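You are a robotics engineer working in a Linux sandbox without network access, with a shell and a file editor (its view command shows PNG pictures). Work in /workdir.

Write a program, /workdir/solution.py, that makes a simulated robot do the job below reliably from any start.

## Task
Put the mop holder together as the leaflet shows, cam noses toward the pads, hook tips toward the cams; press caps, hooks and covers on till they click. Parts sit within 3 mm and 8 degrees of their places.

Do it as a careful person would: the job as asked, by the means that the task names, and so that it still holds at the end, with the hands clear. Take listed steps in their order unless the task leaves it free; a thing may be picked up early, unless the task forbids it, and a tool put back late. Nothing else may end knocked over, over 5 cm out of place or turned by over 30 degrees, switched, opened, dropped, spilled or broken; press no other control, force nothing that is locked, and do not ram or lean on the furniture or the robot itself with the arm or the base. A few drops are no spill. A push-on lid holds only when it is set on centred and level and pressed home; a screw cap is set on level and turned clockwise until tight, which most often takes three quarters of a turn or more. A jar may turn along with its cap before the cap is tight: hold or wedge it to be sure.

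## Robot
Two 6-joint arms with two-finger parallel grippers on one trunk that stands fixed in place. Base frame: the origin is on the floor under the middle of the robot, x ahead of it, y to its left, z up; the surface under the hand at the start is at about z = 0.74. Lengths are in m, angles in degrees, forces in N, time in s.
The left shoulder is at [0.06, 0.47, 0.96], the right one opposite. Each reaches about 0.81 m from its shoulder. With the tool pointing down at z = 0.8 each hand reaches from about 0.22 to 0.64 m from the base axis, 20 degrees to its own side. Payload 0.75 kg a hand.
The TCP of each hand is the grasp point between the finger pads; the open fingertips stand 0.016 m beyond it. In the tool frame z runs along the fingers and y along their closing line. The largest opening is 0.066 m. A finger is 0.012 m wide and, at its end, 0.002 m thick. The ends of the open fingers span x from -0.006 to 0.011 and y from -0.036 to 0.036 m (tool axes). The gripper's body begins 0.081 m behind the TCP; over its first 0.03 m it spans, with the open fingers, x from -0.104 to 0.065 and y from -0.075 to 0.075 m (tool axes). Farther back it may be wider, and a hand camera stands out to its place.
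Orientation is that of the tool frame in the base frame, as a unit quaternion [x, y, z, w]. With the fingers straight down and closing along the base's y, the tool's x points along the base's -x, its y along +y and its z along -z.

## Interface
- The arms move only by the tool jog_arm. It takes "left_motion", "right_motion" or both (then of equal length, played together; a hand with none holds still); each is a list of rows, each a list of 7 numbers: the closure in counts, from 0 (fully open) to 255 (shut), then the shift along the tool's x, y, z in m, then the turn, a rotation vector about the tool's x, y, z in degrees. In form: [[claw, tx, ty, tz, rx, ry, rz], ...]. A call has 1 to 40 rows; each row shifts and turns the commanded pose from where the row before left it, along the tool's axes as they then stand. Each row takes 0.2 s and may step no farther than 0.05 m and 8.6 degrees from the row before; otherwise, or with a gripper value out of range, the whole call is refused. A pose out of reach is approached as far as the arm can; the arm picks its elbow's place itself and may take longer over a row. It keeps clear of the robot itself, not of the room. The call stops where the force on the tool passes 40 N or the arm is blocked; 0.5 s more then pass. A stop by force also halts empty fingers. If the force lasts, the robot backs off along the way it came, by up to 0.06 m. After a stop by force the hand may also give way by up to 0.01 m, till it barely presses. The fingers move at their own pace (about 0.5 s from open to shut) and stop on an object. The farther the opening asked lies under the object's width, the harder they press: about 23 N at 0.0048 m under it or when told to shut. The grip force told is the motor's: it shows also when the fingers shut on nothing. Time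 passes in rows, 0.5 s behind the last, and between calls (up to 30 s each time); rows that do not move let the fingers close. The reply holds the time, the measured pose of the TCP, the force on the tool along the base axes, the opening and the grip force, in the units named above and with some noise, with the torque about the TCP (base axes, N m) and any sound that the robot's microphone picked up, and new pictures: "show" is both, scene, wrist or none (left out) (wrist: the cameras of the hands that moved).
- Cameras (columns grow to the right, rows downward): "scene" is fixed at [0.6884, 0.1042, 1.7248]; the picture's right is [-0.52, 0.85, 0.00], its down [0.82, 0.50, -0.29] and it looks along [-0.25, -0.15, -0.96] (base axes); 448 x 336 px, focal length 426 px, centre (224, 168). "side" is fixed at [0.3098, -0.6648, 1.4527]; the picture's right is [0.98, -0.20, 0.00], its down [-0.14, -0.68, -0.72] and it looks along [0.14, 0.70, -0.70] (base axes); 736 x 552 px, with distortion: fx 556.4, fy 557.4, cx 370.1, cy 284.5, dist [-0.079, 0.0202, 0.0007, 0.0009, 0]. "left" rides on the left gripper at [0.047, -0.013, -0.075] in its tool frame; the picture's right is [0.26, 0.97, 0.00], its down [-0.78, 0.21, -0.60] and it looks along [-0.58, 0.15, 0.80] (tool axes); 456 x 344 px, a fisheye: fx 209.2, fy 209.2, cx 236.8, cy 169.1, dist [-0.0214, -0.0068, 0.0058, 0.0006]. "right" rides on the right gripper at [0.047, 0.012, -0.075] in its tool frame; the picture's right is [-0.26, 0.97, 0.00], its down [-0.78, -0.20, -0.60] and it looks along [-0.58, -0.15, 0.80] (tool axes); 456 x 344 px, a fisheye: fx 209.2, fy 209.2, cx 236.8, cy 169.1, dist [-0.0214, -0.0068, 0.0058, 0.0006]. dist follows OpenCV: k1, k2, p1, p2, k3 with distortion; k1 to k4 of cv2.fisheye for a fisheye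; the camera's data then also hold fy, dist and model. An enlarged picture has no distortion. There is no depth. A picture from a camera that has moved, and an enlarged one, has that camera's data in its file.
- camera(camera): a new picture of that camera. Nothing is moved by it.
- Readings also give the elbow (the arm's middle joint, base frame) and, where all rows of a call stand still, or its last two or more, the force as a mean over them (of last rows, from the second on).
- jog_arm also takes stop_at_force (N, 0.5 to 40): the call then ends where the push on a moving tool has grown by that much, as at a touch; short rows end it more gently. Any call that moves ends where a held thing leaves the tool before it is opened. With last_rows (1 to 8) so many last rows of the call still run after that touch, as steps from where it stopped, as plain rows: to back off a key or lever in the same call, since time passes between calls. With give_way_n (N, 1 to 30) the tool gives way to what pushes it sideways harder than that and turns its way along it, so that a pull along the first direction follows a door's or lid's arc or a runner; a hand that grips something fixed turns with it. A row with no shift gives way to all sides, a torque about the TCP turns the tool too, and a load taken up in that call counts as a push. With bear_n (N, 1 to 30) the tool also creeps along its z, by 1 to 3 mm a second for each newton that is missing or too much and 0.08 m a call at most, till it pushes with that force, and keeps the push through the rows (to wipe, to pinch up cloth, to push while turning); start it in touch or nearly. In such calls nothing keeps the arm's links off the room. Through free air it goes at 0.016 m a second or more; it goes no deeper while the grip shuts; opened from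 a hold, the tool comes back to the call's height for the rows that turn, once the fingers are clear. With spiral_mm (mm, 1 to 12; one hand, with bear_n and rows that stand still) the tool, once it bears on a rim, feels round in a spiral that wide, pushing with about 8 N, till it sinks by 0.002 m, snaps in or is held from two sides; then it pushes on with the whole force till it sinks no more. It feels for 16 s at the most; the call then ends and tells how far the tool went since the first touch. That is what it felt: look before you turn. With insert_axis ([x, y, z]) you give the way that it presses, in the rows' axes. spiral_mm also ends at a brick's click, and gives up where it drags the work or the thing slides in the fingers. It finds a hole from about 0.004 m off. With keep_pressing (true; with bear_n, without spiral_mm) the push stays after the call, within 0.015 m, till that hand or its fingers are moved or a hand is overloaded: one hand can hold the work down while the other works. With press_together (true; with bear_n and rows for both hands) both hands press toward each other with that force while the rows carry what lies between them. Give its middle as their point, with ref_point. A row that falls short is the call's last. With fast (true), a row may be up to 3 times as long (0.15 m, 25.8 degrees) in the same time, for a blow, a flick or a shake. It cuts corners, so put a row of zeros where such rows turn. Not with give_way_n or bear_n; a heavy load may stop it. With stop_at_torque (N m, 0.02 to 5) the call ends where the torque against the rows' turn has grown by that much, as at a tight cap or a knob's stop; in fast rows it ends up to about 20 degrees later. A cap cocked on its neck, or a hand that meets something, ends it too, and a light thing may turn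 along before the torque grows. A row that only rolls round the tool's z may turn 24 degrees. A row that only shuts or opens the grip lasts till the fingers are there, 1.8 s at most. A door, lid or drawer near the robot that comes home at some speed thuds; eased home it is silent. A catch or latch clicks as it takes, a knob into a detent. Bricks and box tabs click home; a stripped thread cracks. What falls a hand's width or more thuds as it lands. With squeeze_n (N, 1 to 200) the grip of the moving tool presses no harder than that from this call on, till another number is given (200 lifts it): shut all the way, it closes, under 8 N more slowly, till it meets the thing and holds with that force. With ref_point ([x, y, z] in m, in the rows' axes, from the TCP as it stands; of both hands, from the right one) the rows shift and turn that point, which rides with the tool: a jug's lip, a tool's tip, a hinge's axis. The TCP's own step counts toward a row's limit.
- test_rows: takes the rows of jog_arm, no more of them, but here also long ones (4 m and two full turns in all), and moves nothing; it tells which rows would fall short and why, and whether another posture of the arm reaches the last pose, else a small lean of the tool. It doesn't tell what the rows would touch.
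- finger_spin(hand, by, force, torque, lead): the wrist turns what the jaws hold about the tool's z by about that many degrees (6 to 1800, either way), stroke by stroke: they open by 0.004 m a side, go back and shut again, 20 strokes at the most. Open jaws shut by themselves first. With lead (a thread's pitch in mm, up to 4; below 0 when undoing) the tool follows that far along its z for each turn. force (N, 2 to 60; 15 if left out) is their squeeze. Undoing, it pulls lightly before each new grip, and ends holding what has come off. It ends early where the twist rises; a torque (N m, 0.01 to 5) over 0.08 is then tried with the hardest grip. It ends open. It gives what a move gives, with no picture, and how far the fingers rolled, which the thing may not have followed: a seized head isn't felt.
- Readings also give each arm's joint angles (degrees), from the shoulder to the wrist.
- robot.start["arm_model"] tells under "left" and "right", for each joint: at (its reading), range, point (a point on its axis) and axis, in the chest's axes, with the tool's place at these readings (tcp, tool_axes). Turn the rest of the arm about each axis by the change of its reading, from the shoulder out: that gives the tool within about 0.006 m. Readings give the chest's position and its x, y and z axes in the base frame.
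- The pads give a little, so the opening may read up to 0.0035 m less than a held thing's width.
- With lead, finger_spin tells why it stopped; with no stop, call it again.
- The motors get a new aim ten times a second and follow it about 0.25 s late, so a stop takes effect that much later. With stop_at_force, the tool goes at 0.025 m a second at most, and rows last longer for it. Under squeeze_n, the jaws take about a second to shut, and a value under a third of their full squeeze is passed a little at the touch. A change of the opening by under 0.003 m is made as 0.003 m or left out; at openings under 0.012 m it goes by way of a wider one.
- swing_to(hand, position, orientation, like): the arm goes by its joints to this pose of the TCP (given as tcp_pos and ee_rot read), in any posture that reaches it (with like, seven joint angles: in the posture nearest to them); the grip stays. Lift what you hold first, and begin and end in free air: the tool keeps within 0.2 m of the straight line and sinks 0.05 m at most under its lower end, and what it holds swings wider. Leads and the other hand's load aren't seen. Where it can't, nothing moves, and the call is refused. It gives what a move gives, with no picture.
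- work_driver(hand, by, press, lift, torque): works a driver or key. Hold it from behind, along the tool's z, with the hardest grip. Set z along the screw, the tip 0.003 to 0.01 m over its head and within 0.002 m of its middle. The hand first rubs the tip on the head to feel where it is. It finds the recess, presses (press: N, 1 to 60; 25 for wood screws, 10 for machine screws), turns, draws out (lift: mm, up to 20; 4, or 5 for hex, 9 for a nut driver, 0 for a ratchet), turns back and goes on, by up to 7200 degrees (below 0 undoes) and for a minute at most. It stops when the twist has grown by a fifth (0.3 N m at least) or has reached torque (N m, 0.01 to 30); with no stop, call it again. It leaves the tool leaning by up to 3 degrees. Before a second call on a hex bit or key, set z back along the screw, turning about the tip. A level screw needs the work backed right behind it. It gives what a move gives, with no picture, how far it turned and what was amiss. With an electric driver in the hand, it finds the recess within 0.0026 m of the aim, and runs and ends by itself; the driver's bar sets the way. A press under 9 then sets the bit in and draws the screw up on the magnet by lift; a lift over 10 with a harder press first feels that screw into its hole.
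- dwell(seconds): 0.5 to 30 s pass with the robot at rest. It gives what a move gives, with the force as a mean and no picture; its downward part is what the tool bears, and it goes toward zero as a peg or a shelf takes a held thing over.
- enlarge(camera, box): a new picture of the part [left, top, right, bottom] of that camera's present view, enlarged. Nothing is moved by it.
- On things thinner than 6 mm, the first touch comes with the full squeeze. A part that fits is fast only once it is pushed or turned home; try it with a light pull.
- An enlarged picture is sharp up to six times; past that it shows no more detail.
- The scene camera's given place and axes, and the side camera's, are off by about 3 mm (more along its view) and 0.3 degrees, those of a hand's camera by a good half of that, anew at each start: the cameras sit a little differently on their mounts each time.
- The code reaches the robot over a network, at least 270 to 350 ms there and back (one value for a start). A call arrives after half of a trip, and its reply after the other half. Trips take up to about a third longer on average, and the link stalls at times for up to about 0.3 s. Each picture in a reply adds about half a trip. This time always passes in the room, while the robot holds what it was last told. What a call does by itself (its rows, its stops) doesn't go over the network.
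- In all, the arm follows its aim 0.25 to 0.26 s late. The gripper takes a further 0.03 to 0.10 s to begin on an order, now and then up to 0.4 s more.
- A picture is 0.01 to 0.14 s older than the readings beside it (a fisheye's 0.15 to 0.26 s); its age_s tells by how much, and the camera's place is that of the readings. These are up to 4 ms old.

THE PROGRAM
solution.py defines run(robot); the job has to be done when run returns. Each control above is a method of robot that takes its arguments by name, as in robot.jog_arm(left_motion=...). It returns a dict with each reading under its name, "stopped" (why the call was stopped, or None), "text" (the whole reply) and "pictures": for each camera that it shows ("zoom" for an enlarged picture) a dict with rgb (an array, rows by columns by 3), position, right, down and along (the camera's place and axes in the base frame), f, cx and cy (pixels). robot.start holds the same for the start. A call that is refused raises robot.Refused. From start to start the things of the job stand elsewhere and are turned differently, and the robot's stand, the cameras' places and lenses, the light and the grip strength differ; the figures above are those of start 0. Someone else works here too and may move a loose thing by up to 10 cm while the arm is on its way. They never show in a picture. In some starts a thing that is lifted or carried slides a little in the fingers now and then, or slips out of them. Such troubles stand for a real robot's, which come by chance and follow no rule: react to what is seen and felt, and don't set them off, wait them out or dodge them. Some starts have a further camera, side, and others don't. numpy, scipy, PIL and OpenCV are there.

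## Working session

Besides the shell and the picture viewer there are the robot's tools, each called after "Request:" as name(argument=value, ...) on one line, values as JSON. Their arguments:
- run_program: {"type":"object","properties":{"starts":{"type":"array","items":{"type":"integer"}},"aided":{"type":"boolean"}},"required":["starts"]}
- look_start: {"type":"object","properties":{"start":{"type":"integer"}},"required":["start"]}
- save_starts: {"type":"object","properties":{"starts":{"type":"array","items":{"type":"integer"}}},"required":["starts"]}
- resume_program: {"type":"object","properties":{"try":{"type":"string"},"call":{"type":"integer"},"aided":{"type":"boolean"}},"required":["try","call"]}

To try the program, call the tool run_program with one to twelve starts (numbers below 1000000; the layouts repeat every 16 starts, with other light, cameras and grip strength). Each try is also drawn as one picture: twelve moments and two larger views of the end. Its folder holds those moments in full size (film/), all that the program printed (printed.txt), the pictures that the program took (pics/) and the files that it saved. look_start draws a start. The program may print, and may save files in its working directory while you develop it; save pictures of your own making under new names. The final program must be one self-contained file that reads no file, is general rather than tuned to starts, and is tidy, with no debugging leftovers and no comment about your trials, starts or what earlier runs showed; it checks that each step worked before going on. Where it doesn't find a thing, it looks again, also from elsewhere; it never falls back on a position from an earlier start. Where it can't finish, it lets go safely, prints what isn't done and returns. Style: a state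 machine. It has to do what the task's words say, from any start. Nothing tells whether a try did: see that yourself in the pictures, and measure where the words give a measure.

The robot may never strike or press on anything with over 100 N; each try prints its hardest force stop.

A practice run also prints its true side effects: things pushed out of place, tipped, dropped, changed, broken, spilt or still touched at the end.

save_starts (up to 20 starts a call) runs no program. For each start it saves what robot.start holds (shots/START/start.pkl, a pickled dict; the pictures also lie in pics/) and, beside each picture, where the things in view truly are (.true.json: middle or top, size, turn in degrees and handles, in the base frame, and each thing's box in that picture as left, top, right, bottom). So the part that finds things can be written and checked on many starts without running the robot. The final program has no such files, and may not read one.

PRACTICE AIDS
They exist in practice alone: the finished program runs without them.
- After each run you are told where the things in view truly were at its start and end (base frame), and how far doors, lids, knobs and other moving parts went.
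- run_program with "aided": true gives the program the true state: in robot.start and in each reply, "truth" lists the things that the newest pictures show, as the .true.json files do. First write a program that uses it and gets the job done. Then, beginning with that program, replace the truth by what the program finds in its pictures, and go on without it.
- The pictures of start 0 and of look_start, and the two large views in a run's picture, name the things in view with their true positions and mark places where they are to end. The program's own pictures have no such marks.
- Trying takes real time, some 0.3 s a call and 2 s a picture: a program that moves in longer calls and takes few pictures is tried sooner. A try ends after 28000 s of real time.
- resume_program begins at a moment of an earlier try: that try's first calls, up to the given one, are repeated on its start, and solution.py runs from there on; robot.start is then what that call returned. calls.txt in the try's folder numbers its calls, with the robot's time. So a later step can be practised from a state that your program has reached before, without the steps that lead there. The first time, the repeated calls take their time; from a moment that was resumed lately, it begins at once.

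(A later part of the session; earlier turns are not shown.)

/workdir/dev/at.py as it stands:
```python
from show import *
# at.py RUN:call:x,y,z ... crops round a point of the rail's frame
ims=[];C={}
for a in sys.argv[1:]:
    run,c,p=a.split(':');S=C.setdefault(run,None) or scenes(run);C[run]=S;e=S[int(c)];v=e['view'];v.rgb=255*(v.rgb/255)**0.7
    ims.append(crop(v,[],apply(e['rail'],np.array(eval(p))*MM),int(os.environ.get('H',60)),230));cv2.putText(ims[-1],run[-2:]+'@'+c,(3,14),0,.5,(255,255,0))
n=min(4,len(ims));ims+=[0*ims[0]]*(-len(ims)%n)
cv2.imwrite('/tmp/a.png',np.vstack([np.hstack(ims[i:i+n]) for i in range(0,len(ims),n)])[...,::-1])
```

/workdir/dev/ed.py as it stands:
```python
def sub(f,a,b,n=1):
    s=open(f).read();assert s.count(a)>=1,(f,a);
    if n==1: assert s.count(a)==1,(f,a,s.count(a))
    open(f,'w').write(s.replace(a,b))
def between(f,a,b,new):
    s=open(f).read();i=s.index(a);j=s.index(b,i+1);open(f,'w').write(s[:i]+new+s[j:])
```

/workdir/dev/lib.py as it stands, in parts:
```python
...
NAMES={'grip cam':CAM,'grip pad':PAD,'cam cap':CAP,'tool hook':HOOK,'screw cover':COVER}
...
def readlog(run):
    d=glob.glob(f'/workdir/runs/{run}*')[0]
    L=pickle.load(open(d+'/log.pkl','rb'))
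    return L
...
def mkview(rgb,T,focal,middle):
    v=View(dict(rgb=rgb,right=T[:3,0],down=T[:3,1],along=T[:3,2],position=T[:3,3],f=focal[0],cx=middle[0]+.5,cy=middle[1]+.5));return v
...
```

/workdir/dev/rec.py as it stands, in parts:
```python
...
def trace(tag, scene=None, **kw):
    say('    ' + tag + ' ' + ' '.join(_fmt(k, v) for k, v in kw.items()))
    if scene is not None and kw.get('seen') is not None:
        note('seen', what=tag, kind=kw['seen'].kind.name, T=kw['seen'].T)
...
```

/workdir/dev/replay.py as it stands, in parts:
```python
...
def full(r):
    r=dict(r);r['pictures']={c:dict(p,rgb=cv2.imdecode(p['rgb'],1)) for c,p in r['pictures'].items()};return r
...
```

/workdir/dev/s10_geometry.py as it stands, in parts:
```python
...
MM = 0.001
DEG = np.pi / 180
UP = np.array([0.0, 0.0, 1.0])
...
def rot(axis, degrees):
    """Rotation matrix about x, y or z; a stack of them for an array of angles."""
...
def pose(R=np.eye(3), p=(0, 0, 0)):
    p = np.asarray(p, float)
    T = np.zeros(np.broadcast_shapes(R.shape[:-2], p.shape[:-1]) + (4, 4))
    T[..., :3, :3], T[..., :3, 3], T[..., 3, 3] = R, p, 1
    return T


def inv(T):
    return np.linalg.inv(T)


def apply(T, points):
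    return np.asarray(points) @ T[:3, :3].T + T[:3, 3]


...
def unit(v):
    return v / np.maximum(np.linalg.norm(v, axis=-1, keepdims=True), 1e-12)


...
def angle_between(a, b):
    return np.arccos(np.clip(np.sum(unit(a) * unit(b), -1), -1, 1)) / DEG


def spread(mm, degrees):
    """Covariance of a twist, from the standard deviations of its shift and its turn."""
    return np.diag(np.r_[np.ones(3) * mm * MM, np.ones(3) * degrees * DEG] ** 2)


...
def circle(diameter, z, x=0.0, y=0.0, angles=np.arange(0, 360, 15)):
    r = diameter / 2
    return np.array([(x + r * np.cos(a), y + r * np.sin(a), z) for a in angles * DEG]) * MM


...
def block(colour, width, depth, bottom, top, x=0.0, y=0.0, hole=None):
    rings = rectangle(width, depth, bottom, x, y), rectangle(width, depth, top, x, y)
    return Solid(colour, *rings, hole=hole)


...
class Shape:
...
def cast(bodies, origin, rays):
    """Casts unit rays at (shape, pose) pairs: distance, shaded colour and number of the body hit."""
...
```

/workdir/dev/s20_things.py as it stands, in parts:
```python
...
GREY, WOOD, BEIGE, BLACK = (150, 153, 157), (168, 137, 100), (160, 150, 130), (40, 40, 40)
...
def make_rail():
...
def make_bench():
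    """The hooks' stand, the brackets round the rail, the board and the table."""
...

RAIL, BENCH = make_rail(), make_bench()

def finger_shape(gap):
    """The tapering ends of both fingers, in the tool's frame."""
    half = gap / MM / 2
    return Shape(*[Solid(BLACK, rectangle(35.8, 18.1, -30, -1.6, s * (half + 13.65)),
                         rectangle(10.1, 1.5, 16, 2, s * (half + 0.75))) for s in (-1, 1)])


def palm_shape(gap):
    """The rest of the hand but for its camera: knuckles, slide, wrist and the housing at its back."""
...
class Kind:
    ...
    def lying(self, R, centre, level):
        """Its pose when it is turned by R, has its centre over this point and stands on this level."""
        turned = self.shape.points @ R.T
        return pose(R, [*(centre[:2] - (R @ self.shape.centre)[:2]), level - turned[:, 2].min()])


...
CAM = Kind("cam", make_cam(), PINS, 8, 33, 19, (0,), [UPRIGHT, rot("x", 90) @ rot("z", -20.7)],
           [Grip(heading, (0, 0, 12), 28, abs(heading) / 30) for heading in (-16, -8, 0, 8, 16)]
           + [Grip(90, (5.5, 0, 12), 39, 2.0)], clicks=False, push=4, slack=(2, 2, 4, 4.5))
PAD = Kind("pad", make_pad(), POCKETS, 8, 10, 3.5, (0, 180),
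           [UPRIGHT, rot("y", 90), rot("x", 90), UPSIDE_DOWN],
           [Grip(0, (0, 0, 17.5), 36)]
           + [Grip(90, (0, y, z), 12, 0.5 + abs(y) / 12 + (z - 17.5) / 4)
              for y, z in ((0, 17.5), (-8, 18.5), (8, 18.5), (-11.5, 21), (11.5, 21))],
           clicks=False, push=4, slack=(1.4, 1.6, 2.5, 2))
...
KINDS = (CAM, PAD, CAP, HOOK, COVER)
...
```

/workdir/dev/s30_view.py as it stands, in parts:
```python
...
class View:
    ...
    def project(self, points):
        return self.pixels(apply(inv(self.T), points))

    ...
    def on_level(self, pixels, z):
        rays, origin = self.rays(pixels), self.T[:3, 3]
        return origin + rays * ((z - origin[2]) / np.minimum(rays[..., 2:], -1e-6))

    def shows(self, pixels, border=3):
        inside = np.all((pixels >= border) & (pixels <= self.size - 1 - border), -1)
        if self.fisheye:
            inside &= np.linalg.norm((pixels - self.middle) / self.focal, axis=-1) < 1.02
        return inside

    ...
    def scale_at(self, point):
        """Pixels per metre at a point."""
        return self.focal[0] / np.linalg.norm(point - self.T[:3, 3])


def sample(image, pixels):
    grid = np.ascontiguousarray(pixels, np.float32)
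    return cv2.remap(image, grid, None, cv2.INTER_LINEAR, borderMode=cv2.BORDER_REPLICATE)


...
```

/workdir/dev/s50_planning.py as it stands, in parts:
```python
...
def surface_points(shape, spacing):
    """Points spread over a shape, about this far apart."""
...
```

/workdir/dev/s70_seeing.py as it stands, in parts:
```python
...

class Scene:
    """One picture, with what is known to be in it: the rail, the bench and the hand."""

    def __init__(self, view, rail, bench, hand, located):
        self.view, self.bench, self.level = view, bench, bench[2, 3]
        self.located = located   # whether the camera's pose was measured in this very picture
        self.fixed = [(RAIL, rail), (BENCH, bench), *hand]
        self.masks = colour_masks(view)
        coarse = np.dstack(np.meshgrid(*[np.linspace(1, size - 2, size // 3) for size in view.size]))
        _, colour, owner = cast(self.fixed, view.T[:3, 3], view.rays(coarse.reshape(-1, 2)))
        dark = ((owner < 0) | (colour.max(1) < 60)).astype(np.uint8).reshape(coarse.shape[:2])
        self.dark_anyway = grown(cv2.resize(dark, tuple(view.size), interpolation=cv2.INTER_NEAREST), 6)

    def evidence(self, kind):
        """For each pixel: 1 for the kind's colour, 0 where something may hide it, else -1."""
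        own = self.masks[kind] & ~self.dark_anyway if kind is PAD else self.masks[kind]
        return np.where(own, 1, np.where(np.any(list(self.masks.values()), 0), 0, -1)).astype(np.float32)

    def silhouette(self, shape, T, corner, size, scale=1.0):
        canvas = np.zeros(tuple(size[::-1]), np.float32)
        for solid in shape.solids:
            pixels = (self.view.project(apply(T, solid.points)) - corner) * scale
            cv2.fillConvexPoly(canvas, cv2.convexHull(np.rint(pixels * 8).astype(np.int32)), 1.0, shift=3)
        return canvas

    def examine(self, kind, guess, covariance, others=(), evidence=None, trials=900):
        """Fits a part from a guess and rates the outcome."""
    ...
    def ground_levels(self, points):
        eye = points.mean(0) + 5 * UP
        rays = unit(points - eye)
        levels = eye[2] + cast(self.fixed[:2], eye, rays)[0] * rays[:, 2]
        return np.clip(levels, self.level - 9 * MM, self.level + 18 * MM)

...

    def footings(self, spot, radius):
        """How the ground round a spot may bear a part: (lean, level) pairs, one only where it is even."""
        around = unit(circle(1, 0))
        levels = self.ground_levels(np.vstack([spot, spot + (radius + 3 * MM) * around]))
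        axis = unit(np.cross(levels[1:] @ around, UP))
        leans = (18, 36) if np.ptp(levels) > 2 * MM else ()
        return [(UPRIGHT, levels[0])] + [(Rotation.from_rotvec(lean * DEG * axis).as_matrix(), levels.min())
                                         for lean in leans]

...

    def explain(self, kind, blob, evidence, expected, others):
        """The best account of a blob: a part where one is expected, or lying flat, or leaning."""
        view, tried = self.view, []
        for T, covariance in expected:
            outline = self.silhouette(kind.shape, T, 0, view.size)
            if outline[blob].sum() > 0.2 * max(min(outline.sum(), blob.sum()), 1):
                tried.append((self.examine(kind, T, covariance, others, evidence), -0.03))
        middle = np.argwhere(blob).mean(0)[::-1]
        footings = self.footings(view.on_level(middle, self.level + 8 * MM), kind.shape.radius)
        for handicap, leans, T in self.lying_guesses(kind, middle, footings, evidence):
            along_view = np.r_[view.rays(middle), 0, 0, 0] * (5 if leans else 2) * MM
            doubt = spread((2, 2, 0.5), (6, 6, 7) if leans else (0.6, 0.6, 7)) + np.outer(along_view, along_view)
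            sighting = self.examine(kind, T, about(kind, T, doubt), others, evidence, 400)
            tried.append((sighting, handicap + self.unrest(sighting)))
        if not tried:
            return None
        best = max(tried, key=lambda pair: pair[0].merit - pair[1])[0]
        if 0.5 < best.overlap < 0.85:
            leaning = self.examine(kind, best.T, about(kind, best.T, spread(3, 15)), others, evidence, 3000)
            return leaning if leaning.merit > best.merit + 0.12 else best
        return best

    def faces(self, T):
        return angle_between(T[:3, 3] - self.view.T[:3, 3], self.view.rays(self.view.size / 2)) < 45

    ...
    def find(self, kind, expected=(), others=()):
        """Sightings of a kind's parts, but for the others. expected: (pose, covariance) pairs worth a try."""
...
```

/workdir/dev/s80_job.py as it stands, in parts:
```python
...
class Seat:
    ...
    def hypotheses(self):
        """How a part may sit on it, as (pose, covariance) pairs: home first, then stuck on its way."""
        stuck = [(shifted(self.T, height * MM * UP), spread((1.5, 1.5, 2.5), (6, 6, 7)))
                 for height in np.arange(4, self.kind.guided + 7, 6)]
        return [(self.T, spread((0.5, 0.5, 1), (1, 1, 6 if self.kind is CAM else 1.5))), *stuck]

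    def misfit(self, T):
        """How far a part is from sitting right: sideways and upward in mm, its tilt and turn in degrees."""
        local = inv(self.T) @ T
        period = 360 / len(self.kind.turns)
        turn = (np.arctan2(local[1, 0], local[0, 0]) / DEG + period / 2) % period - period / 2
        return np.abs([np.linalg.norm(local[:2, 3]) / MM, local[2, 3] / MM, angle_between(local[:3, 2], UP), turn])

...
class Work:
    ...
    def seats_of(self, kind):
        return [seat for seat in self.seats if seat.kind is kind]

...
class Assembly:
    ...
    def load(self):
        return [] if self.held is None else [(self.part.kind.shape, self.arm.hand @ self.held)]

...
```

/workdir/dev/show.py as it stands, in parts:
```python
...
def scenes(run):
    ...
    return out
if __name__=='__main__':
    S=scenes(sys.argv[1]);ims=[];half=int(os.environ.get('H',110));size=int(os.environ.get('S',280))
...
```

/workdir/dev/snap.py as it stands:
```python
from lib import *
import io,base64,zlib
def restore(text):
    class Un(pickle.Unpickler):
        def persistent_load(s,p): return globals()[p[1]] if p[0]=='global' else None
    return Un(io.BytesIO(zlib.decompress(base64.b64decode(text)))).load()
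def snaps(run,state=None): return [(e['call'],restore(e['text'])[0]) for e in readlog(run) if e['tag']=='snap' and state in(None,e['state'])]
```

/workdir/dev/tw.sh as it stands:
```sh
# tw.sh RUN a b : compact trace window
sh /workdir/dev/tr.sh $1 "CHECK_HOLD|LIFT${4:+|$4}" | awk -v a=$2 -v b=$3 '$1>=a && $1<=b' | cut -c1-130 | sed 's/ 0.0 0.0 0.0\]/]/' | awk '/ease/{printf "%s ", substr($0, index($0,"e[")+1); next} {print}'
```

```bash
cd /workdir/dev && cat tt.py tc.py tr.sh; diff bak20/s60_arm.py s60_arm.py
```

```text
from lib import *
# truth over calls: tt.py RUN a b namepart...
L=readlog(sys.argv[1]);a,b=map(int,sys.argv[2:4])
for e in L:
    if 'r' in e and a<=e['call']<=b and e['r'].get('truth'):
        t=e['r']['truth'];t=t['things'] if isinstance(t,dict) and 'things' in t else t
        if isinstance(t,dict): t=[x for v in t.values() for x in (v['things'] if isinstance(v,dict) else v)]
        if e.get('name') in('enlarge','camera'): print(e['call'],'; '.join('%s %s y%.0f t%.0f'%(x['name'].split()[-1],(np.array(x['centre'])*1000).round().astype(int).tolist(),x['yaw'],x['tilt']) for x in t if 'centre' in x and any(n in x['name'] for n in sys.argv[4:])))
from lib import *
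# calls with the truth of the nearest part: tc.py RUN a b name
L=readlog(sys.argv[1]);a,b=map(int,sys.argv[2:4])
for e in L:
    if e['tag']=='call' and a<=e['call']<=b and e['name']=='jog_arm':
        r=e['r'];s=list(e['kw'])[0].split('_')[0];p=np.array(r[s+'_tcp_pos'])
        xs=sorted([x for x in r.get('truth') or [] if sys.argv[4] in x['name']],key=lambda x:np.linalg.norm(x['centre']-p))[:1]
        print(e['call'],len(e['kw'][s+'_motion']),(p*1000).round(1).tolist(),'g%.1f'%(r[s+'_finger_gap']*1e3),np.round(r[s+'_contact_force']).astype(int).tolist(),*['%s y%.0f t%.0f'%((np.array(x['centre'])*1000).round().astype(int).tolist(),x['yaw'],x['tilt']) for x in xs])
grep -vE "fix |GRASP|CARRY|ALIGN *$|INSERT|RELEASE|VERIFY|CHOOSE|SET_DOWN|${2:-XXXX}" /workdir/runs/$1*/trace.txt | cut -c1-4,11-170 | sed 's/fixed=True/F/; s/fixed=False/-/; s/  */ /g; s/depth=/d/; s/newtons=/N/; s/force=/f/; s/err=/e/; s/cha=/c/; s/gap=/g/; s/\. / /g; s/-0\.0/0/g'
114a115,120
>     def rise(self, height):
>         """Goes straight up, and makes good any drift on the way."""
>         start = self.hand
>         for share in (0.25, 1):
>             self.line_to(shifted(start, share * height * UP), 8 * MM)
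> 
143c149
<     def travel(self, target, terrain, load=None, clearance=22 * MM):
---
>     def travel(self, target, terrain, load, clearance=22 * MM):
150c156
<         points = np.vstack([*hand_points(self.side, int(self.gap / MM)), *([] if load is None else [load])])
---
>         points = np.vstack([*hand_points(self.side, int(self.gap / MM)), *load])
176a183
>             self.play = leaning
```

```bash
cd /workdir/dev && python3 tc.py 023_start124 667 682 'grip cam' | cut -c1-90; H=75 python3 at.py 023_start124:686:-115,16,25 023_start124:698:-115,16,25 023_start124:682:-115,16,25 023_start124:667:-115,16,25
```

```text
668 1 [463.3, 56.1, 808.5] g0.0 [5, -7, 2] [480, 9, 769] y-90 t0
669 1 [465.4, 54.6, 810.3] g0.0 [11, -12, -3] [480, 9, 769] y-90 t0
670 1 [465.5, 56.2, 800.2] g0.0 [-11, 12, 2] [480, 9, 769] y-90 t0
671 1 [465.1, 56.1, 797.1] g0.0 [-11, 11, 1] [480, 9, 769] y-90 t0
672 1 [466.1, 56.7, 794.4] g0.0 [-11, 12, 1] [480, 9, 769] y-90 t0
673 1 [466.1, 56.1, 791.8] g0.0 [-12, 11, 1] [480, 9, 769] y-90 t0
674 1 [466.0, 55.4, 788.2] g0.0 [-11, 11, 0] [480, 9, 769] y-90 t0
675 3 [465.8, 55.2, 787.3] g0.0 [4, -6, 10] [480, 9, 769] y-90 t0
676 2 [465.9, 55.2, 787.2] g0.0 [4, -4, 14] [482, 9, 769] y-70 t0
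677 2 [465.9, 54.9, 786.1] g0.0 [8, -7, 19] [482, 9, 769] y-70 t0
678 5 [466.3, 54.3, 786.6] g0.0 [-11, 12, 2] [482, 9, 769] y-70 t0
679 2 [465.9, 54.8, 792.2] g0.0 [0, 0, -5] [482, 9, 769] y-70 t0
680 4 [466.9, 53.5, 822.6] g0.0 [4, -5, -5] [482, 9, 769] y-70 t0
681 1 [466.5, 54.2, 824.4] g65.9 [-2, 2, -4] [482, 9, 769] y-70 t0
```

View /tmp/a.png

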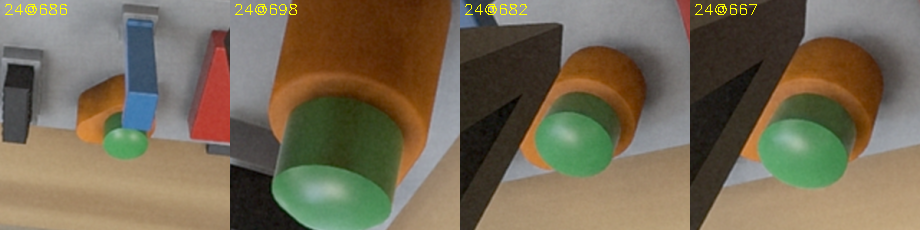

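```bash
cd /workdir/dev && cat > m2.py <<'EOF'
from show import *
from snap import *
S=scenes('023_start124');j=snaps('023_start124','inspect')[-1][1];w=j.work
for c in(227,335,341,457,463,686,692,698,682):
    e=S[c];sc=Scene(e['view'],e['rail'],e['rail'],e['hb'],True)
    for seat in w.seats_of(CAM):
        if not sc.faces(seat.T): continue
        s=sc.examine(CAM,*seat.hypotheses()[0],[b for b in e['sb'] if np.abs(b[1]-seat.T).max()>1e-6])
        if not s.sound: continue
        C=np.linalg.inv(s.information+np.linalg.inv(spread(1,(1,1,30))));C2=np.linalg.inv(s.information+np.linalg.inv(spread(5,30)))
        print(c,seat.misfit(s.T),'sd %.2f %.2f'%(np.sqrt(C[5,5])/DEG,np.sqrt(C2[5,5])/DEG),'%.2f %.2f %.2f'%(s.overlap,s.support,s.shown))
EOF
python3 m2.py; sh tw.sh 023_start104 282 320 | cut -c1-110;  G=1 H=80 S=230 python3 show.py 023_start104 285 288 295 298 301 311
```

```text
227 [0.53 0.42 0.27 0.63] sd 1.20 1.21 0.98 0.98 0.88
227 [0.15 0.44 0.27 1.02] sd 2.12 2.13 0.96 1.00 0.88
227 [0.09 0.48 0.12 0.24] sd 12.77 12.99 0.94 1.00 0.76
335 [0.24 0.08 0.24 1.05] sd 2.06 2.41 0.95 0.98 0.91
335 [0.45 0.29 0.42 0.33] sd 2.10 2.29 0.95 1.00 0.91
341 [0.23 0.16 0.29 0.58] sd 2.16 2.40 0.95 1.00 0.91
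341 [0.08 0.16 0.26 1.15] sd 1.99 2.19 0.96 1.00 0.90
457 [0.24 0.17 0.48 0.17] sd 2.32 2.56 0.89 0.94 0.74
457 [0.07 0.11 0.31 0.95] sd 2.12 2.31 0.88 0.92 0.73
463 [0.1  0.04 0.42 0.04] sd 2.23 2.73 0.88 1.00 0.77
463 [0.4  0.35 0.52 0.04] sd 2.35 2.61 0.86 0.91 0.75
686 [ 0.4   0.51  0.29 16.74] sd 2.85 3.47 0.80 0.81 0.50
686 [0.23 0.36 0.22 1.41] sd 2.93 3.81 0.78 0.94 0.47
692 [0.33 0.22 0.38 0.09] sd 2.34 2.84 0.90 1.00 0.73
692 [0.35 0.18 0.36 0.84] sd 3.29 4.25 0.81 0.91 0.47
698 [1.2  0.79 0.92 1.02] sd 5.34 5.40 0.92 0.95 0.68
682 [0.51 0.4  0.56 7.71] sd 6.64 6.67 0.82 0.94 0.53
 282 review kind=pad o0.85 s0.97 v0.87 misfit=[0.3 0.5 0.1 0.1] rival=01
 282 APPROACH pad at [ 179 -225 4.] -> 33 STOPOVER right c20.3 w36 tilt 9>-10 q[45 56 56 11 73 61.]
 285 saw parts=[('pad', 182, -225, 4)]
 285 hover o0.80 s0.50 v0.99 c[14.4 2.2 17.1 3.0 -109.5 2.0] -
 285 APPROACH pad at [ 182 -225 4.] -> 33 right c5.9 w36 tilt 15>15 q[ 34 58 49 15 66 -61.]
 288 saw parts=[('pad', 174, -230, 15)]
 288 hover o0.90 s0.68 v0.96 c[21.5 -1.1 17.6 26.8 -54.2 -47.6] -
 288 MAKE_ROOM 
 288 SEARCH 
 292 saw parts=[('pad', 178, -225, 4), ('cap', -94, -181, 7), ('hook', 298, -96, 35), ('hook', 239, -95, 33), 
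 292 APPROACH pad at [ 178 -225 4.] -> 33 STOPOVER right c21.7 w36 tilt 11>-10 q[45 56 56 11 73 61.]
 295 saw parts=[('pad', 181, -226, 1)]
 295 hover o0.88 s0.75 v0.99 c[10.1 2.4 25.5 -0.1 -146.5 0.6] -
 295 APPROACH pad at [ 181 -226 1.] -> 33 right c6.9 w36 tilt -6>30 q[ 30 53 63 34 53 -78.]
 298 saw parts=[('pad', 181, -227, 2)]
 298 hover o0.85 s0.72 v0.93 c[-10.9 1.5 22.4 1.9 125.6 -0.1] -
 298 APPROACH pad at [ 181 -227 2.] -> 33 STOPOVER right c21.3 w36 tilt -0>0 q[54 55 56 2 69 53.]
 301 saw parts=[('pad', 180, -227, 2)]
 301 hover o0.88 s0.72 v0.95 c[4.6 -0.7 27.9 -4.7 -162.3 0.7] -
 301 APPROACH pad at [ 180 -227 2.] -> 33 right c16.7 w36 tilt 37>-35 q[28 52 67 43 51 93.]
 304 saw parts=[('cover', 44, -185, 7)]
 304 SEARCH 
 308 saw parts=[('pad', 178, -225, 4), ('cap', -94, -181, 7), ('hook', 298, -96, 35), ('hook', 239, -95, 33), 
 308 APPROACH pad at [ 178 -225 4.] -> 33 STOPOVER right c21.8 w36 tilt 11>-10 q[45 56 56 11 73 61.]
 311 saw parts=[('pad', 174, -230, 15)]
 311 hover o0.91 s0.64 v0.98 c[-10.0 0.5 29.5 75.3 -152.4 -6.3] -
 311 MAKE_ROOM 
 311 SEARCH 
 315 saw parts=[('pad', 178, -225, 4), ('cap', -94, -181, 7), ('hook', 299, -95, 33), ('hook', 239, -95, 33), 
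```

View /tmp/a.png

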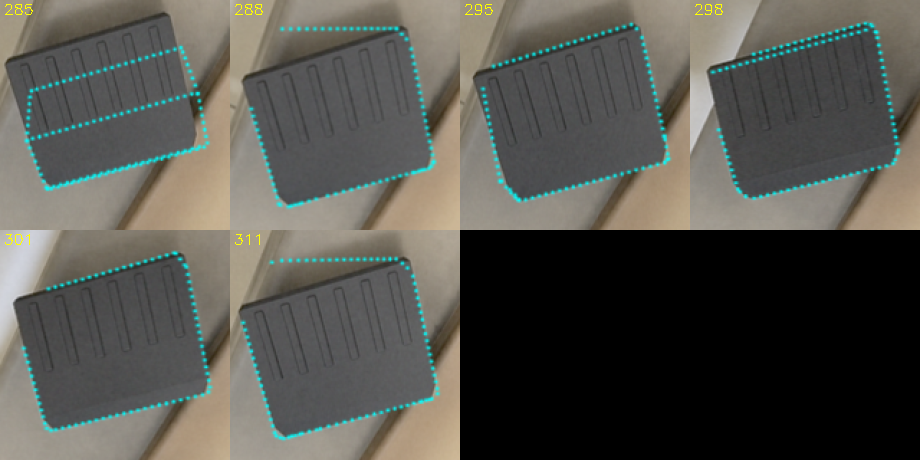

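```bash
cd /workdir/dev && cat > m3.py <<'EOF'
from show import *
S=scenes('023_start104');ims=[]
for c in(292,301,304):
    e=S[c];sc=Scene(e['view'],e['rail'],e['rail'],e['hb'],True);im=np.clip(e['view'].rgb,0,255).astype(np.uint8)
    cs,_=cv2.findContours(sc.dark_anyway.astype(np.uint8),cv2.RETR_LIST,cv2.CHAIN_APPROX_NONE);cv2.drawContours(im,cs,-1,(255,0,255),2)
    cs,_=cv2.findContours((sc.evidence(PAD)>0).astype(np.uint8),cv2.RETR_LIST,cv2.CHAIN_APPROX_NONE);cv2.drawContours(im,cs,-1,(0,255,255),2)
    ims.append(cv2.resize(im,(330,330),interpolation=cv2.INTER_AREA));print(im.shape)
cv2.imwrite('/tmp/a.png',np.hstack(ims)[...,::-1])
EOF
python3 m3.py; python3 tt.py 023_start104 292 292 pad
```

```text
(456, 456, 3)
(456, 456, 3)
(456, 456, 3)
292 pad [529, -188, 771] y90 t0; pad [289, -235, 751] y133 t113; pad [528, 11, 771] y90 t0
```

View /tmp/a.png

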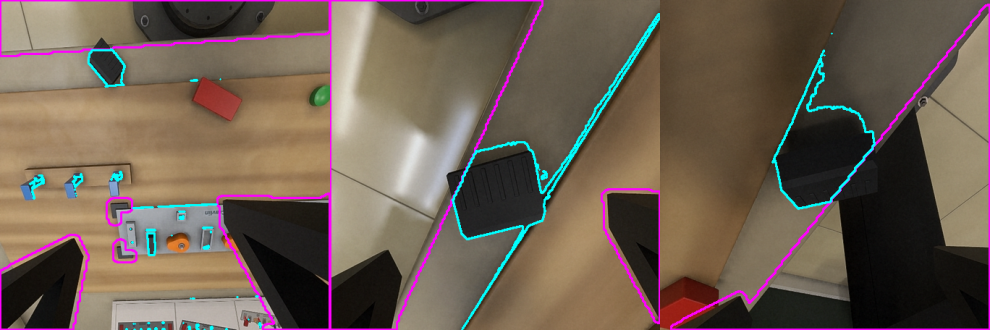

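```bash
cd /workdir/dev && cat > b0.py <<'EOF'
from show import *
# collects looks that show a tilted loose part
out=[]
RC={0:(.515,-.055),1:(.515,-.055),5:(.515,-.055),8:(.515,-.055),11:(.515,-.055),2:(.565,-.055),4:(.565,-.055),10:(.565,-.055),3:(.515,.095),6:(.515,.045),7:(.515,.045),13:(.515,.045),9:(.465,.045),12:(.465,-.105),14:(.465,-.105),15:(.515,-.005)}
for d in sorted(glob.glob('/workdir/runs/02[013-9]*')):
    run=d.split('/')[-1];s=int(run.split('start')[1])
    if s%16 not in(1,4,7,8,10,11) and not run.startswith('021'): continue
    L=readlog(run);TR={e['call']:e['r'].get('truth') for e in L if 'r' in e};rail=pose(rot('z',-90),(*RC[s%16],0.749))
    for c,e in scenes(run).items():
        if e['held'] is not None: continue
        for x in TR[c] or []:
            if x['name'] in NAMES and x['tilt']>12 and x['centre'][2]<0.78 and 'hook' not in x['name']:
                p=apply(e['rail']@inv(rail),x['centre']);u=e['view'].project(p)
                eye=e['view'].T[:3,3]
                if e['view'].shows(u,30) and cast(e['hb'],eye,unit(p-eye)[None])[2][0]<0:
                    v=e['view'];out.append(dict(run=run,call=c,kind=NAMES[x['name']].name,p=p,tilt=x['tilt'],yaw=x['yaw'],rgb=np.clip(v.rgb,0,255).astype(np.uint8),T=v.T,focal=v.focal,middle=v.middle,rail=e['rail'],gap=e['gap'],hand=e['hand']))
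pickle.dump(out,open('/tmp/lean.pkl','wb'));print(len(out))
EOF
python3 b0.py
cat > b1.py <<'EOF'
from lib import *
from multiprocessing import Pool
K={k.name:k for k in KINDS};D=[d for d in pickle.load(open('/tmp/lean.pkl','rb')) if len(sys.argv)<2 or d['kind'] in sys.argv[1:]]
def scene(d):
    v=mkview(d['rgb'],d['T'],d['focal'],d['middle']);return Scene(v,d['rail'],d['rail'],[(finger_shape(d['gap']),d['hand']),(palm_shape(d['gap']),d['hand'])],True)
def one(d):
    cv2.setNumThreads(1);t=time.time();S=[s for s in scene(d).find(K[d['kind']]) if np.linalg.norm(s.centre-d['p'])<0.03]
    if not S: return '%d:-'%d['call'],0,time.time()-t
    s=S[0];e=angle_between(s.T[:3,2],UP)-d['tilt'];de=np.linalg.norm(s.centre-d['p'])*1000;ok=abs(e)<8 and de<4.5
    return ('%d:%.0f/%.0f'%(d['call'],e,de))+('' if ok else '!(%.2f %.2f)'%(s.overlap,s.support)),1 if ok else -1,time.time()-t
if __name__=='__main__':
    R=Pool(2).map(one,D);last=None
    for d,r in zip(D,R):
        key=d['run'][2:].replace('_start','-'),d['kind']
        if key!=last: print('\n',*key,end=' ')
        last=key;print(r[0],end=' ')
    print('\n',[sum(r[1]==k for r in R) for k in(1,0,-1)],'%.1fs'%np.mean([r[2] for r in R]))
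EOF
OMP_NUM_THREADS=1 OPENBLAS_NUM_THREADS=1 python3 b1.py
```

```text
106

 0-42 cap 30:-1/1 37:-1/1 40:-1/1 360:1/1 
 0-55 cover 11:-2/1 18:1/2 21:-3/3 55:0/1 58:-3/3 300:1/1 303:-2/2 639:4/1 
 0-58 cap 30:-1/0 37:-1/1 40:-3/4 387:0/1 
 0-59 pad 18:-0/2 357:1/3 382:1/1 
 1-64 pad 326:43/2!(0.90 0.75) 330:47/9!(0.89 0.84) 333:64/1!(0.91 0.95) 336:43/7!(0.93 0.90) 339:22/1!(0.94 0.92) 342:64/1!(0.89 0.95) 
 1-66 cam 316:0/3 319:-0/2 
 1-67 pad 62:-180/3!(0.91 0.97) 261:-0/1 332:-180/1!(0.95 0.99) 335:-180/2!(0.95 1.00) 367:35/9!(0.93 0.80) 370:98/7!(0.81 0.59) 376:- 382:-41/12!(0.75 0.79) 422:11/28!(0.78 0.76) 427:36/9!(0.89 0.54) 430:-6/8!(0.90 0.79) 433:43/9!(0.85 0.67) 
 1-70 cam 60:-7/2 156:-16/7!(0.95 0.58) 162:0/1 
 1-76 cam 59:-1/4 146:-14/3!(0.96 0.88) 214:0/1 217:0/1 234:0/1 
 3-104 pad 18:-3/3 21:41/12!(0.91 1.00) 285:-113/3!(0.81 0.52) 288:-54/15!(0.90 0.63) 292:-2/3 295:-37/2!(0.88 0.75) 298:-23/2!(0.84 0.72) 301:-23/3!(0.88 0.66) 304:- 308:-2/3 311:-55/15!(0.91 0.65) 315:-2/3 
 3-107 pad 18:-0/2 21:0/1 333:-0/3 336:1/3 361:1/1 
 3-120 pad 18:-4/2 21:40/11!(0.92 0.98) 279:-44/2!(0.85 0.90) 283:-40/3!(0.84 0.61) 286:-22/5!(0.89 0.57) 289:- 296:-3/2 299:-2/2 324:1/1 
 3-81 cover 11:1/2 18:0/3 21:-1/1 658:-0/2 
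 3-84 cover 30:-2/4 37:-1/4 
 3-84 pad 362:13/12!(0.79 0.84) 365:-15/5!(0.77 0.70) 
 3-84 cover 828:1/1 
 3-87 cover 11:1/1 18:2/3 21:0/0 
 3-87 cam 215:46/7!(0.96 0.72) 431:-4/6!(0.89 0.70) 467:18/2!(0.90 0.70) 
 3-87 cover 467:2/3 
 3-87 cam 470:-1/2 473:-0/2 
 3-87 cover 908:1/2 
 3-88 pad 18:-3/2 21:39/10!(0.91 0.93) 339:-1/4 345:- 349:-3/2 352:-23/3!(0.88 0.64) 355:-14/3!(0.84 0.90) 384:-3/7!(0.97 0.97) 387:-1/6!(0.98 0.80) 390:0/6!(0.97 0.95) 
 3-91 pad 18:-0/2 276:1/1 302:1/2 305:-0/2 
 [62, 4, 40] 0.9s
```

```bash
cd /workdir/dev && cat > p_tmp.py <<'EOF'
from ed import *
f='s70_seeing.py'
sub(f,'''        self.fixed = [(RAIL, rail), (BENCH, bench), *hand]
''','''        self.fixed = [(RAIL, rail), (BENCH, bench), (FLOOR, np.eye(4)), *hand]
''')
sub(f,"dark = ((owner < 0) | (colour.max(1) < 60))","dark = (np.isin(owner, (-1, 2)) | (colour.max(1) < 60))")
sub('s20_things.py',"RAIL, BENCH = make_rail(), make_bench()","RAIL, BENCH, FLOOR = make_rail(), make_bench(), Shape(block(BEIGE, 6000, 6000, -10, 0))")
EOF
python3 p_tmp.py; export OMP_NUM_THREADS=1 OPENBLAS_NUM_THREADS=1; python3 b1.py pad | grep -E "3-104|3-120|3-88|\["
cat > p_tmp.py <<'EOF'
from ed import *
f='s70_seeing.py'
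between(f,'    def footings(self','    def explain(self','''    def settled(self, kind, turns, spot):
        """How a part over a spot comes to rest from each of these orientations: as low as the ground lets it."""
        reach = int(kind.shape.radius / MM) + 2
        offsets = np.dstack([*np.meshgrid(*[np.arange(-reach, reach + 1) * MM] * 2), np.zeros((2 * reach + 1,) * 2)])
        ground = self.ground_levels(spot + offsets.reshape(-1, 3)).reshape(offsets.shape[:2])
        points = surface_points(kind.shape, 5 * MM) - kind.shape.centre
        for R in turns:
            x, y, z = np.moveaxis(LEANS @ R @ points.T, 1, 0)
            heights = (ground[(y / MM + reach + 0.5).astype(int), (x / MM + reach + 0.5).astype(int)] - z).max(1)
            yield LEANS[heights.argmin()] @ R, heights.min()

    def lying_guesses(self, kind, middle, evidence):
        """Ways to lie on the ground that explain the kind's colour round a pixel: (handicap, leans, pose)."""
        view = self.view
        cell, spot = 0.7 * MM, view.on_level(middle, self.level + 8 * MM)
        levels = self.ground_levels(np.vstack([spot, spot + (kind.shape.radius + 3 * MM) * unit(circle(1, 0))]))
        scale = 1 / (cell * view.scale_at(view.on_level(middle, levels[0])))
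        size = np.full(2, int(3.2 * kind.shape.radius / cell))
        searched = middle + (np.dstack(np.meshgrid(*[np.arange(2 * size[0])] * 2)) - size) / scale
        patch = np.maximum(sample(evidence, searched) * view.shows(searched, 0) - 0.1, -0.7)
        guesses = []
        for rest, leans in itertools.product(kind.rests, {False, np.ptp(levels) > 2 * MM}):
            turns = rot("z", range(0, 360 // (len(kind.turns) if abs(rest[2, 2]) > 0.9 else 1), 15)) @ rest
            own = apply(kind.lying(rest, spot, 0), kind.shape.centre)[2]
            ways = [(R, levels[0] + own) for R in turns]
            if leans:
                ways = self.settled(kind, turns, view.on_level(middle, levels.mean() + own))
            found, handicap = [], 0.05 * (rest is not kind.rests[0]) + 0.02 * leans
            for R, height in ways:
                T = pose(R, view.on_level(middle, height) - R @ kind.shape.centre)
                template = self.silhouette(kind.shape, T, middle - size / scale / 2, size, scale)
                _, score, _, at = cv2.minMaxLoc(cv2.matchTemplate(patch, template, cv2.TM_CCORR))
                centre = view.on_level(middle + (at - size / 2) / scale, height)
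                found.append((score * (1 - handicap), handicap, leans, pose(R, centre - R @ kind.shape.centre)))
            found.sort(key=lambda guess: -guess[0])
            turned_round = [guess for guess in found if np.trace(guess[3][:3, :3].T @ found[0][3][:3, :3]) < 0]
            guesses += found[:1] + turned_round[:1]
        best = max(guess[0] for guess in guesses)
        return [guess[1:] for guess in guesses if guess[0] > max(0, 0.7 * best)]

''')
sub(f,'''        footings = self.footings(view.on_level(middle, self.level + 8 * MM), kind.shape.radius)
        for handicap, leans, T in self.lying_guesses(kind, middle, footings, evidence):''','''        for handicap, leans, T in self.lying_guesses(kind, middle, evidence):''')
sub(f,'''class Scene:''','''LEANS = Rotation.from_rotvec([(a * DEG, b * DEG, 0) for a, b in itertools.product(range(-40, 41, 5), repeat=2)
                              if np.hypot(a, b) <= 40]).as_matrix()


class Scene:''')
EOF
cp s70_seeing.py /tmp/s70_floor.py; python3 p_tmp.py;  python3 b1.py
```

```text
 3-104 pad 18:-3/2 21:39/11!(0.91 0.76) 285:-23/3!(0.88 0.64) 288:-1/1 292:-2/3 295:-37/2!(0.88 0.76) 298:-23/2!(0.85 0.69) 301:-43/1!(0.88 0.85) 304:- 308:-1/4 311:-1/1 315:-2/3 
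 3-120 pad 18:-3/2 21:40/11!(0.92 0.85) 279:-44/2!(0.85 0.94) 283:-44/2!(0.85 0.85) 286:- 289:- 296:-3/2 299:-1/2 324:1/1 
 3-88 pad 18:-3/2 21:-83/10!(0.93 0.67) 339:-42/4!(0.89 0.86) 345:- 349:-3/2 352:-23/3!(0.88 0.62) 355:-14/3!(0.84 0.87) 384:-3/7!(0.97 0.97) 387:-1/6!(0.98 0.80) 390:0/6!(0.97 0.95) 
 [24, 5, 34] 1.1s

 0-42 cap 30:-1/1 37:-1/1 40:-1/1 360:0/1 
 0-55 cover 11:-2/1 18:-2/0 21:-3/3 55:-2/0 58:-4/3 300:-2/2 303:-3/2 639:2/2 
 0-58 cap 30:-1/0 37:-1/1 40:-1/1 387:0/1 
 0-59 pad 18:5/4 357:1/3 382:1/1 
 1-64 pad 326:-1/1 330:92/2!(0.93 0.96) 333:91/1!(0.93 1.00) 336:-3/1 339:-3/1 342:91/1!(0.92 1.00) 
 1-66 cam 316:0/3 319:-0/2 
 1-67 pad 62:-180/3!(0.91 0.97) 261:-0/1 332:-180/1!(0.95 0.99) 335:-180/2!(0.95 1.00) 367:35/9!(0.94 0.72) 370:91/18!(0.77 0.75) 376:- 382:-9/9!(0.88 0.69) 422:-4/2 427:37/15!(0.88 0.57) 430:55/5!(0.91 0.67) 433:43/8!(0.89 0.63) 
 1-70 cam 60:-1/1 156:-16/7!(0.95 0.58) 162:-0/1 
 1-76 cam 59:-0/3 146:0/1 214:0/1 217:0/1 234:0/1 
 3-104 pad 18:-39/2!(0.92 0.97) 21:-41/1!(0.95 0.88) 285:-45/1!(0.89 0.84) 288:-2/1 292:-4/2 295:-37/2!(0.88 0.78) 298:-23/2!(0.85 0.69) 301:-23/2!(0.88 0.66) 304:- 308:-41/2!(0.92 1.00) 311:-46/1!(0.88 0.85) 315:-41/2!(0.94 0.99) 
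 3-107 pad 18:-0/2 21:-0/2 333:1/2 336:1/3 361:1/1 
 3-120 pad 18:-39/2!(0.92 0.95) 21:-40/3!(0.94 0.79) 279:-44/2!(0.85 0.94) 283:-44/2!(0.84 0.86) 286:- 289:-78/4!(0.79 0.56) 296:-41/3!(0.92 0.97) 299:-82/3!(0.88 0.57) 324:1/1 
 3-81 cover 11:-1/1 18:-1/1 21:-1/1 658:-0/2 
 3-84 cover 30:-2/4 37:-1/4 
 3-84 pad 362:-7/17!(0.80 0.83) 365:-15/5!(0.77 0.70) 
 3-84 cover 828:-1/1 
 3-87 cover 11:-1/0 18:-1/1 21:1/2 
 3-87 cam 215:42/3!(0.96 0.75) 431:6/3 467:25/2!(0.84 0.76) 
 3-87 cover 467:-1/2 
 3-87 cam 470:-1/2 473:-0/2 
 3-87 cover 908:1/2 
 3-88 pad 18:-39/1!(0.91 0.94) 21:-40/3!(0.95 0.77) 339:-20/6!(0.89 0.73) 345:- 349:-40/2!(0.91 0.97) 352:-37/3!(0.88 0.82) 355:-14/3!(0.84 0.89) 384:-3/7!(0.97 0.97) 387:-1/6!(0.98 0.80) 390:0/6!(0.97 0.95) 
 3-91 pad 18:3/5!(0.89 0.80) 276:1/1 302:1/2 305:-0/2 
 [59, 4, 43] 0.7s
```

```bash
cd /workdir/dev && cat > b2.py <<'EOF'
from show import *
out=[]
for d in sorted(glob.glob('/workdir/runs/02[03]*')):
    run=d.split('/')[-1]
    for c,e in scenes(run).items():
        for k,T,w in e['seen']:
            if k is PAD and w in('hover','held'):
                v=e['view'];out.append(dict(run=run,call=c,what=w,P=T,rgb=np.clip(v.rgb,0,255).astype(np.uint8),T=v.T,focal=v.focal,middle=v.middle,rail=e['rail'],gap=e['gap'],hand=e['hand']))
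pickle.dump(out,open('/tmp/padlooks.pkl','wb'));print(len(out))
EOF
python3 b2.py; cat > b3.py <<'EOF'
from lib import *
D=pickle.load(open('/tmp/padlooks.pkl','rb'))
def face(d):
    v=mkview(d['rgb'],d['T'],d['focal'],d['middle']);T=d['P'];eye=unit(apply(inv(T),v.T[:3,3])-PAD.shape.centre)
    y,z=np.meshgrid(np.arange(-20,20,1/3),np.arange(30,-2,-1/3))
    return sample(v.smooth,v.project(apply(T,np.dstack([0*y+6*np.sign(eye[0]),y,z])*MM))).mean(-1),abs(eye[0])
if __name__=='__main__':
    r=np.random.default_rng(1);ims=[]
    for w,n in(('hover',16),('held',16)):
        for d in r.choice([d for d in D if d['what']==w],n,False):
            f,c=face(d);m=np.median(f[20:80,20:100]);im=np.clip(128+(f-m)*10,0,255).astype(np.uint8)
            cv2.putText(im,'%.2f g%.0f'%(c,d['gap']*1e3),(2,92),0,.35,0);ims.append(im)
    cv2.imwrite('/tmp/a.png',np.vstack([np.hstack(ims[i:i+8]) for i in range(0,32,8)]))
EOF
python3 b3.py
```

```text
417
```

View /tmp/a.png

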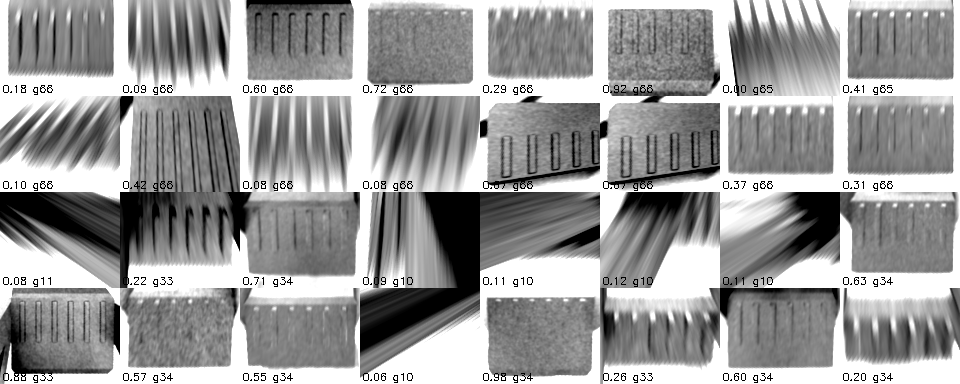

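```bash
cd /workdir/dev && cat > b4.py <<'EOF'
from lib import *
D=pickle.load(open('/tmp/padlooks.pkl','rb'))
def ribs(v,T,pitch=5.6):
    eye=unit(apply(inv(T),v.T[:3,3])-PAD.shape.centre)
    y,z=np.meshgrid(np.linspace(-2.5*pitch,2.5*pitch,80,endpoint=False),np.r_[np.linspace(18.5,26,20),np.linspace(2.3,9.8,20)])
    face=sample(v.smooth,v.project(apply(T,np.dstack([0*y+6*np.sign(eye[0]),y,z])*MM))).mean(-1)
    waves=np.exp(2j*np.pi*np.outer(y[0],(1,2,3))/pitch)*np.hanning(80)[:,None]
    strips=np.log(face+10).reshape(2,5,4,-1).mean(2)
    a,b=np.abs((strips-strips.mean(-1,keepdims=True))@waves).sum((1,2))
    return abs(eye[0]),a,b
for pitch in(5.3,5.6,5.9):
  R=np.array([ribs(mkview(d['rgb'],d['T'],d['focal'],d['middle']),d['P'],pitch) for d in D]);r=np.log(R[:,1]/R[:,2])
  for lo,hi in((0,.15),(.15,.3),(.3,.5),(.5,1)):
    m=(R[:,0]>lo)&(R[:,0]<=hi);print(pitch,lo,m.sum(),np.percentile(r[m],(0,2,10,50,90)),np.percentile(R[m,1],(10,50)),np.percentile(R[m,2],(10,50,90)))
  if pitch==5.6: print([(d['run'][2:],d['call'],round(x,1)) for d,x,c in zip(D,r,R[:,0]) if c>.3 and x<.3])
EOF
python3 b4.py
```

```text
5.3 0 140 [-3.5  -2.64 -1.7  -0.03  1.27] [0.59 7.87] [ 2.29  8.22 16.16]
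5.3 0.15 35 [-0.71 -0.7  -0.02  0.98  1.81] [4.07 7.49] [1.52 2.81 6.42]
5.3 0.3 61 [0.11 0.38 0.5  1.27 1.75] [3.51 6.39] [1.26 2.04 3.56]
5.3 0.5 181 [-3.31 -1.91  0.5   1.21  2.13] [4.42 7.49] [0.93 2.26 4.44]
5.6 0 140 [-3.53 -2.72 -1.73  0.    1.29] [0.62 9.  ] [ 2.32  8.99 17.63]
5.6 0.15 35 [-0.67 -0.62  0.01  1.08  1.94] [4.73 8.89] [1.62 3.31 7.01]
5.6 0.3 61 [0.14 0.3  0.64 1.34 1.86] [4.24 7.41] [1.36 2.07 3.61]
5.6 0.5 181 [-3.37 -1.95  0.54  1.25  2.13] [5.36 7.75] [0.97 2.25 4.39]
[('0_start63', 241, np.float64(0.2)), ('3_start104', 285, np.float64(0.1)), ('3_start104', 288, np.float64(-2.0)), ('3_start104', 295, np.float64(-0.9)), ('3_start104', 301, np.float64(-2.3)), ('3_start104', 311, np.float64(-1.9)), ('3_start120', 279, np.float64(-3.4)), ('3_start120', 283, np.float64(-2.5)), ('3_start80', 236, np.float64(0.2)), ('3_start80', 240, np.float64(0.3)), ('3_start80', 243, np.float64(0.2)), ('3_start82', 55, np.float64(0.1)), ('3_start84', 435, np.float64(0.3))]
5.9 0 140 [-3.47 -2.65 -1.95  0.01  1.14] [0.59 9.59] [ 2.43  9.66 19.13]
5.9 0.15 35 [-0.61 -0.58 -0.17  1.03  1.75] [4.98 8.91] [1.9  3.72 7.54]
5.9 0.3 61 [-0.7   0.29  0.59  1.21  1.78] [4.49 7.02] [1.37 2.2  3.75]
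5.9 0.5 181 [-3.15 -1.89  0.41  1.09  1.93] [4.52 6.64] [0.97 2.23 4.35]
```

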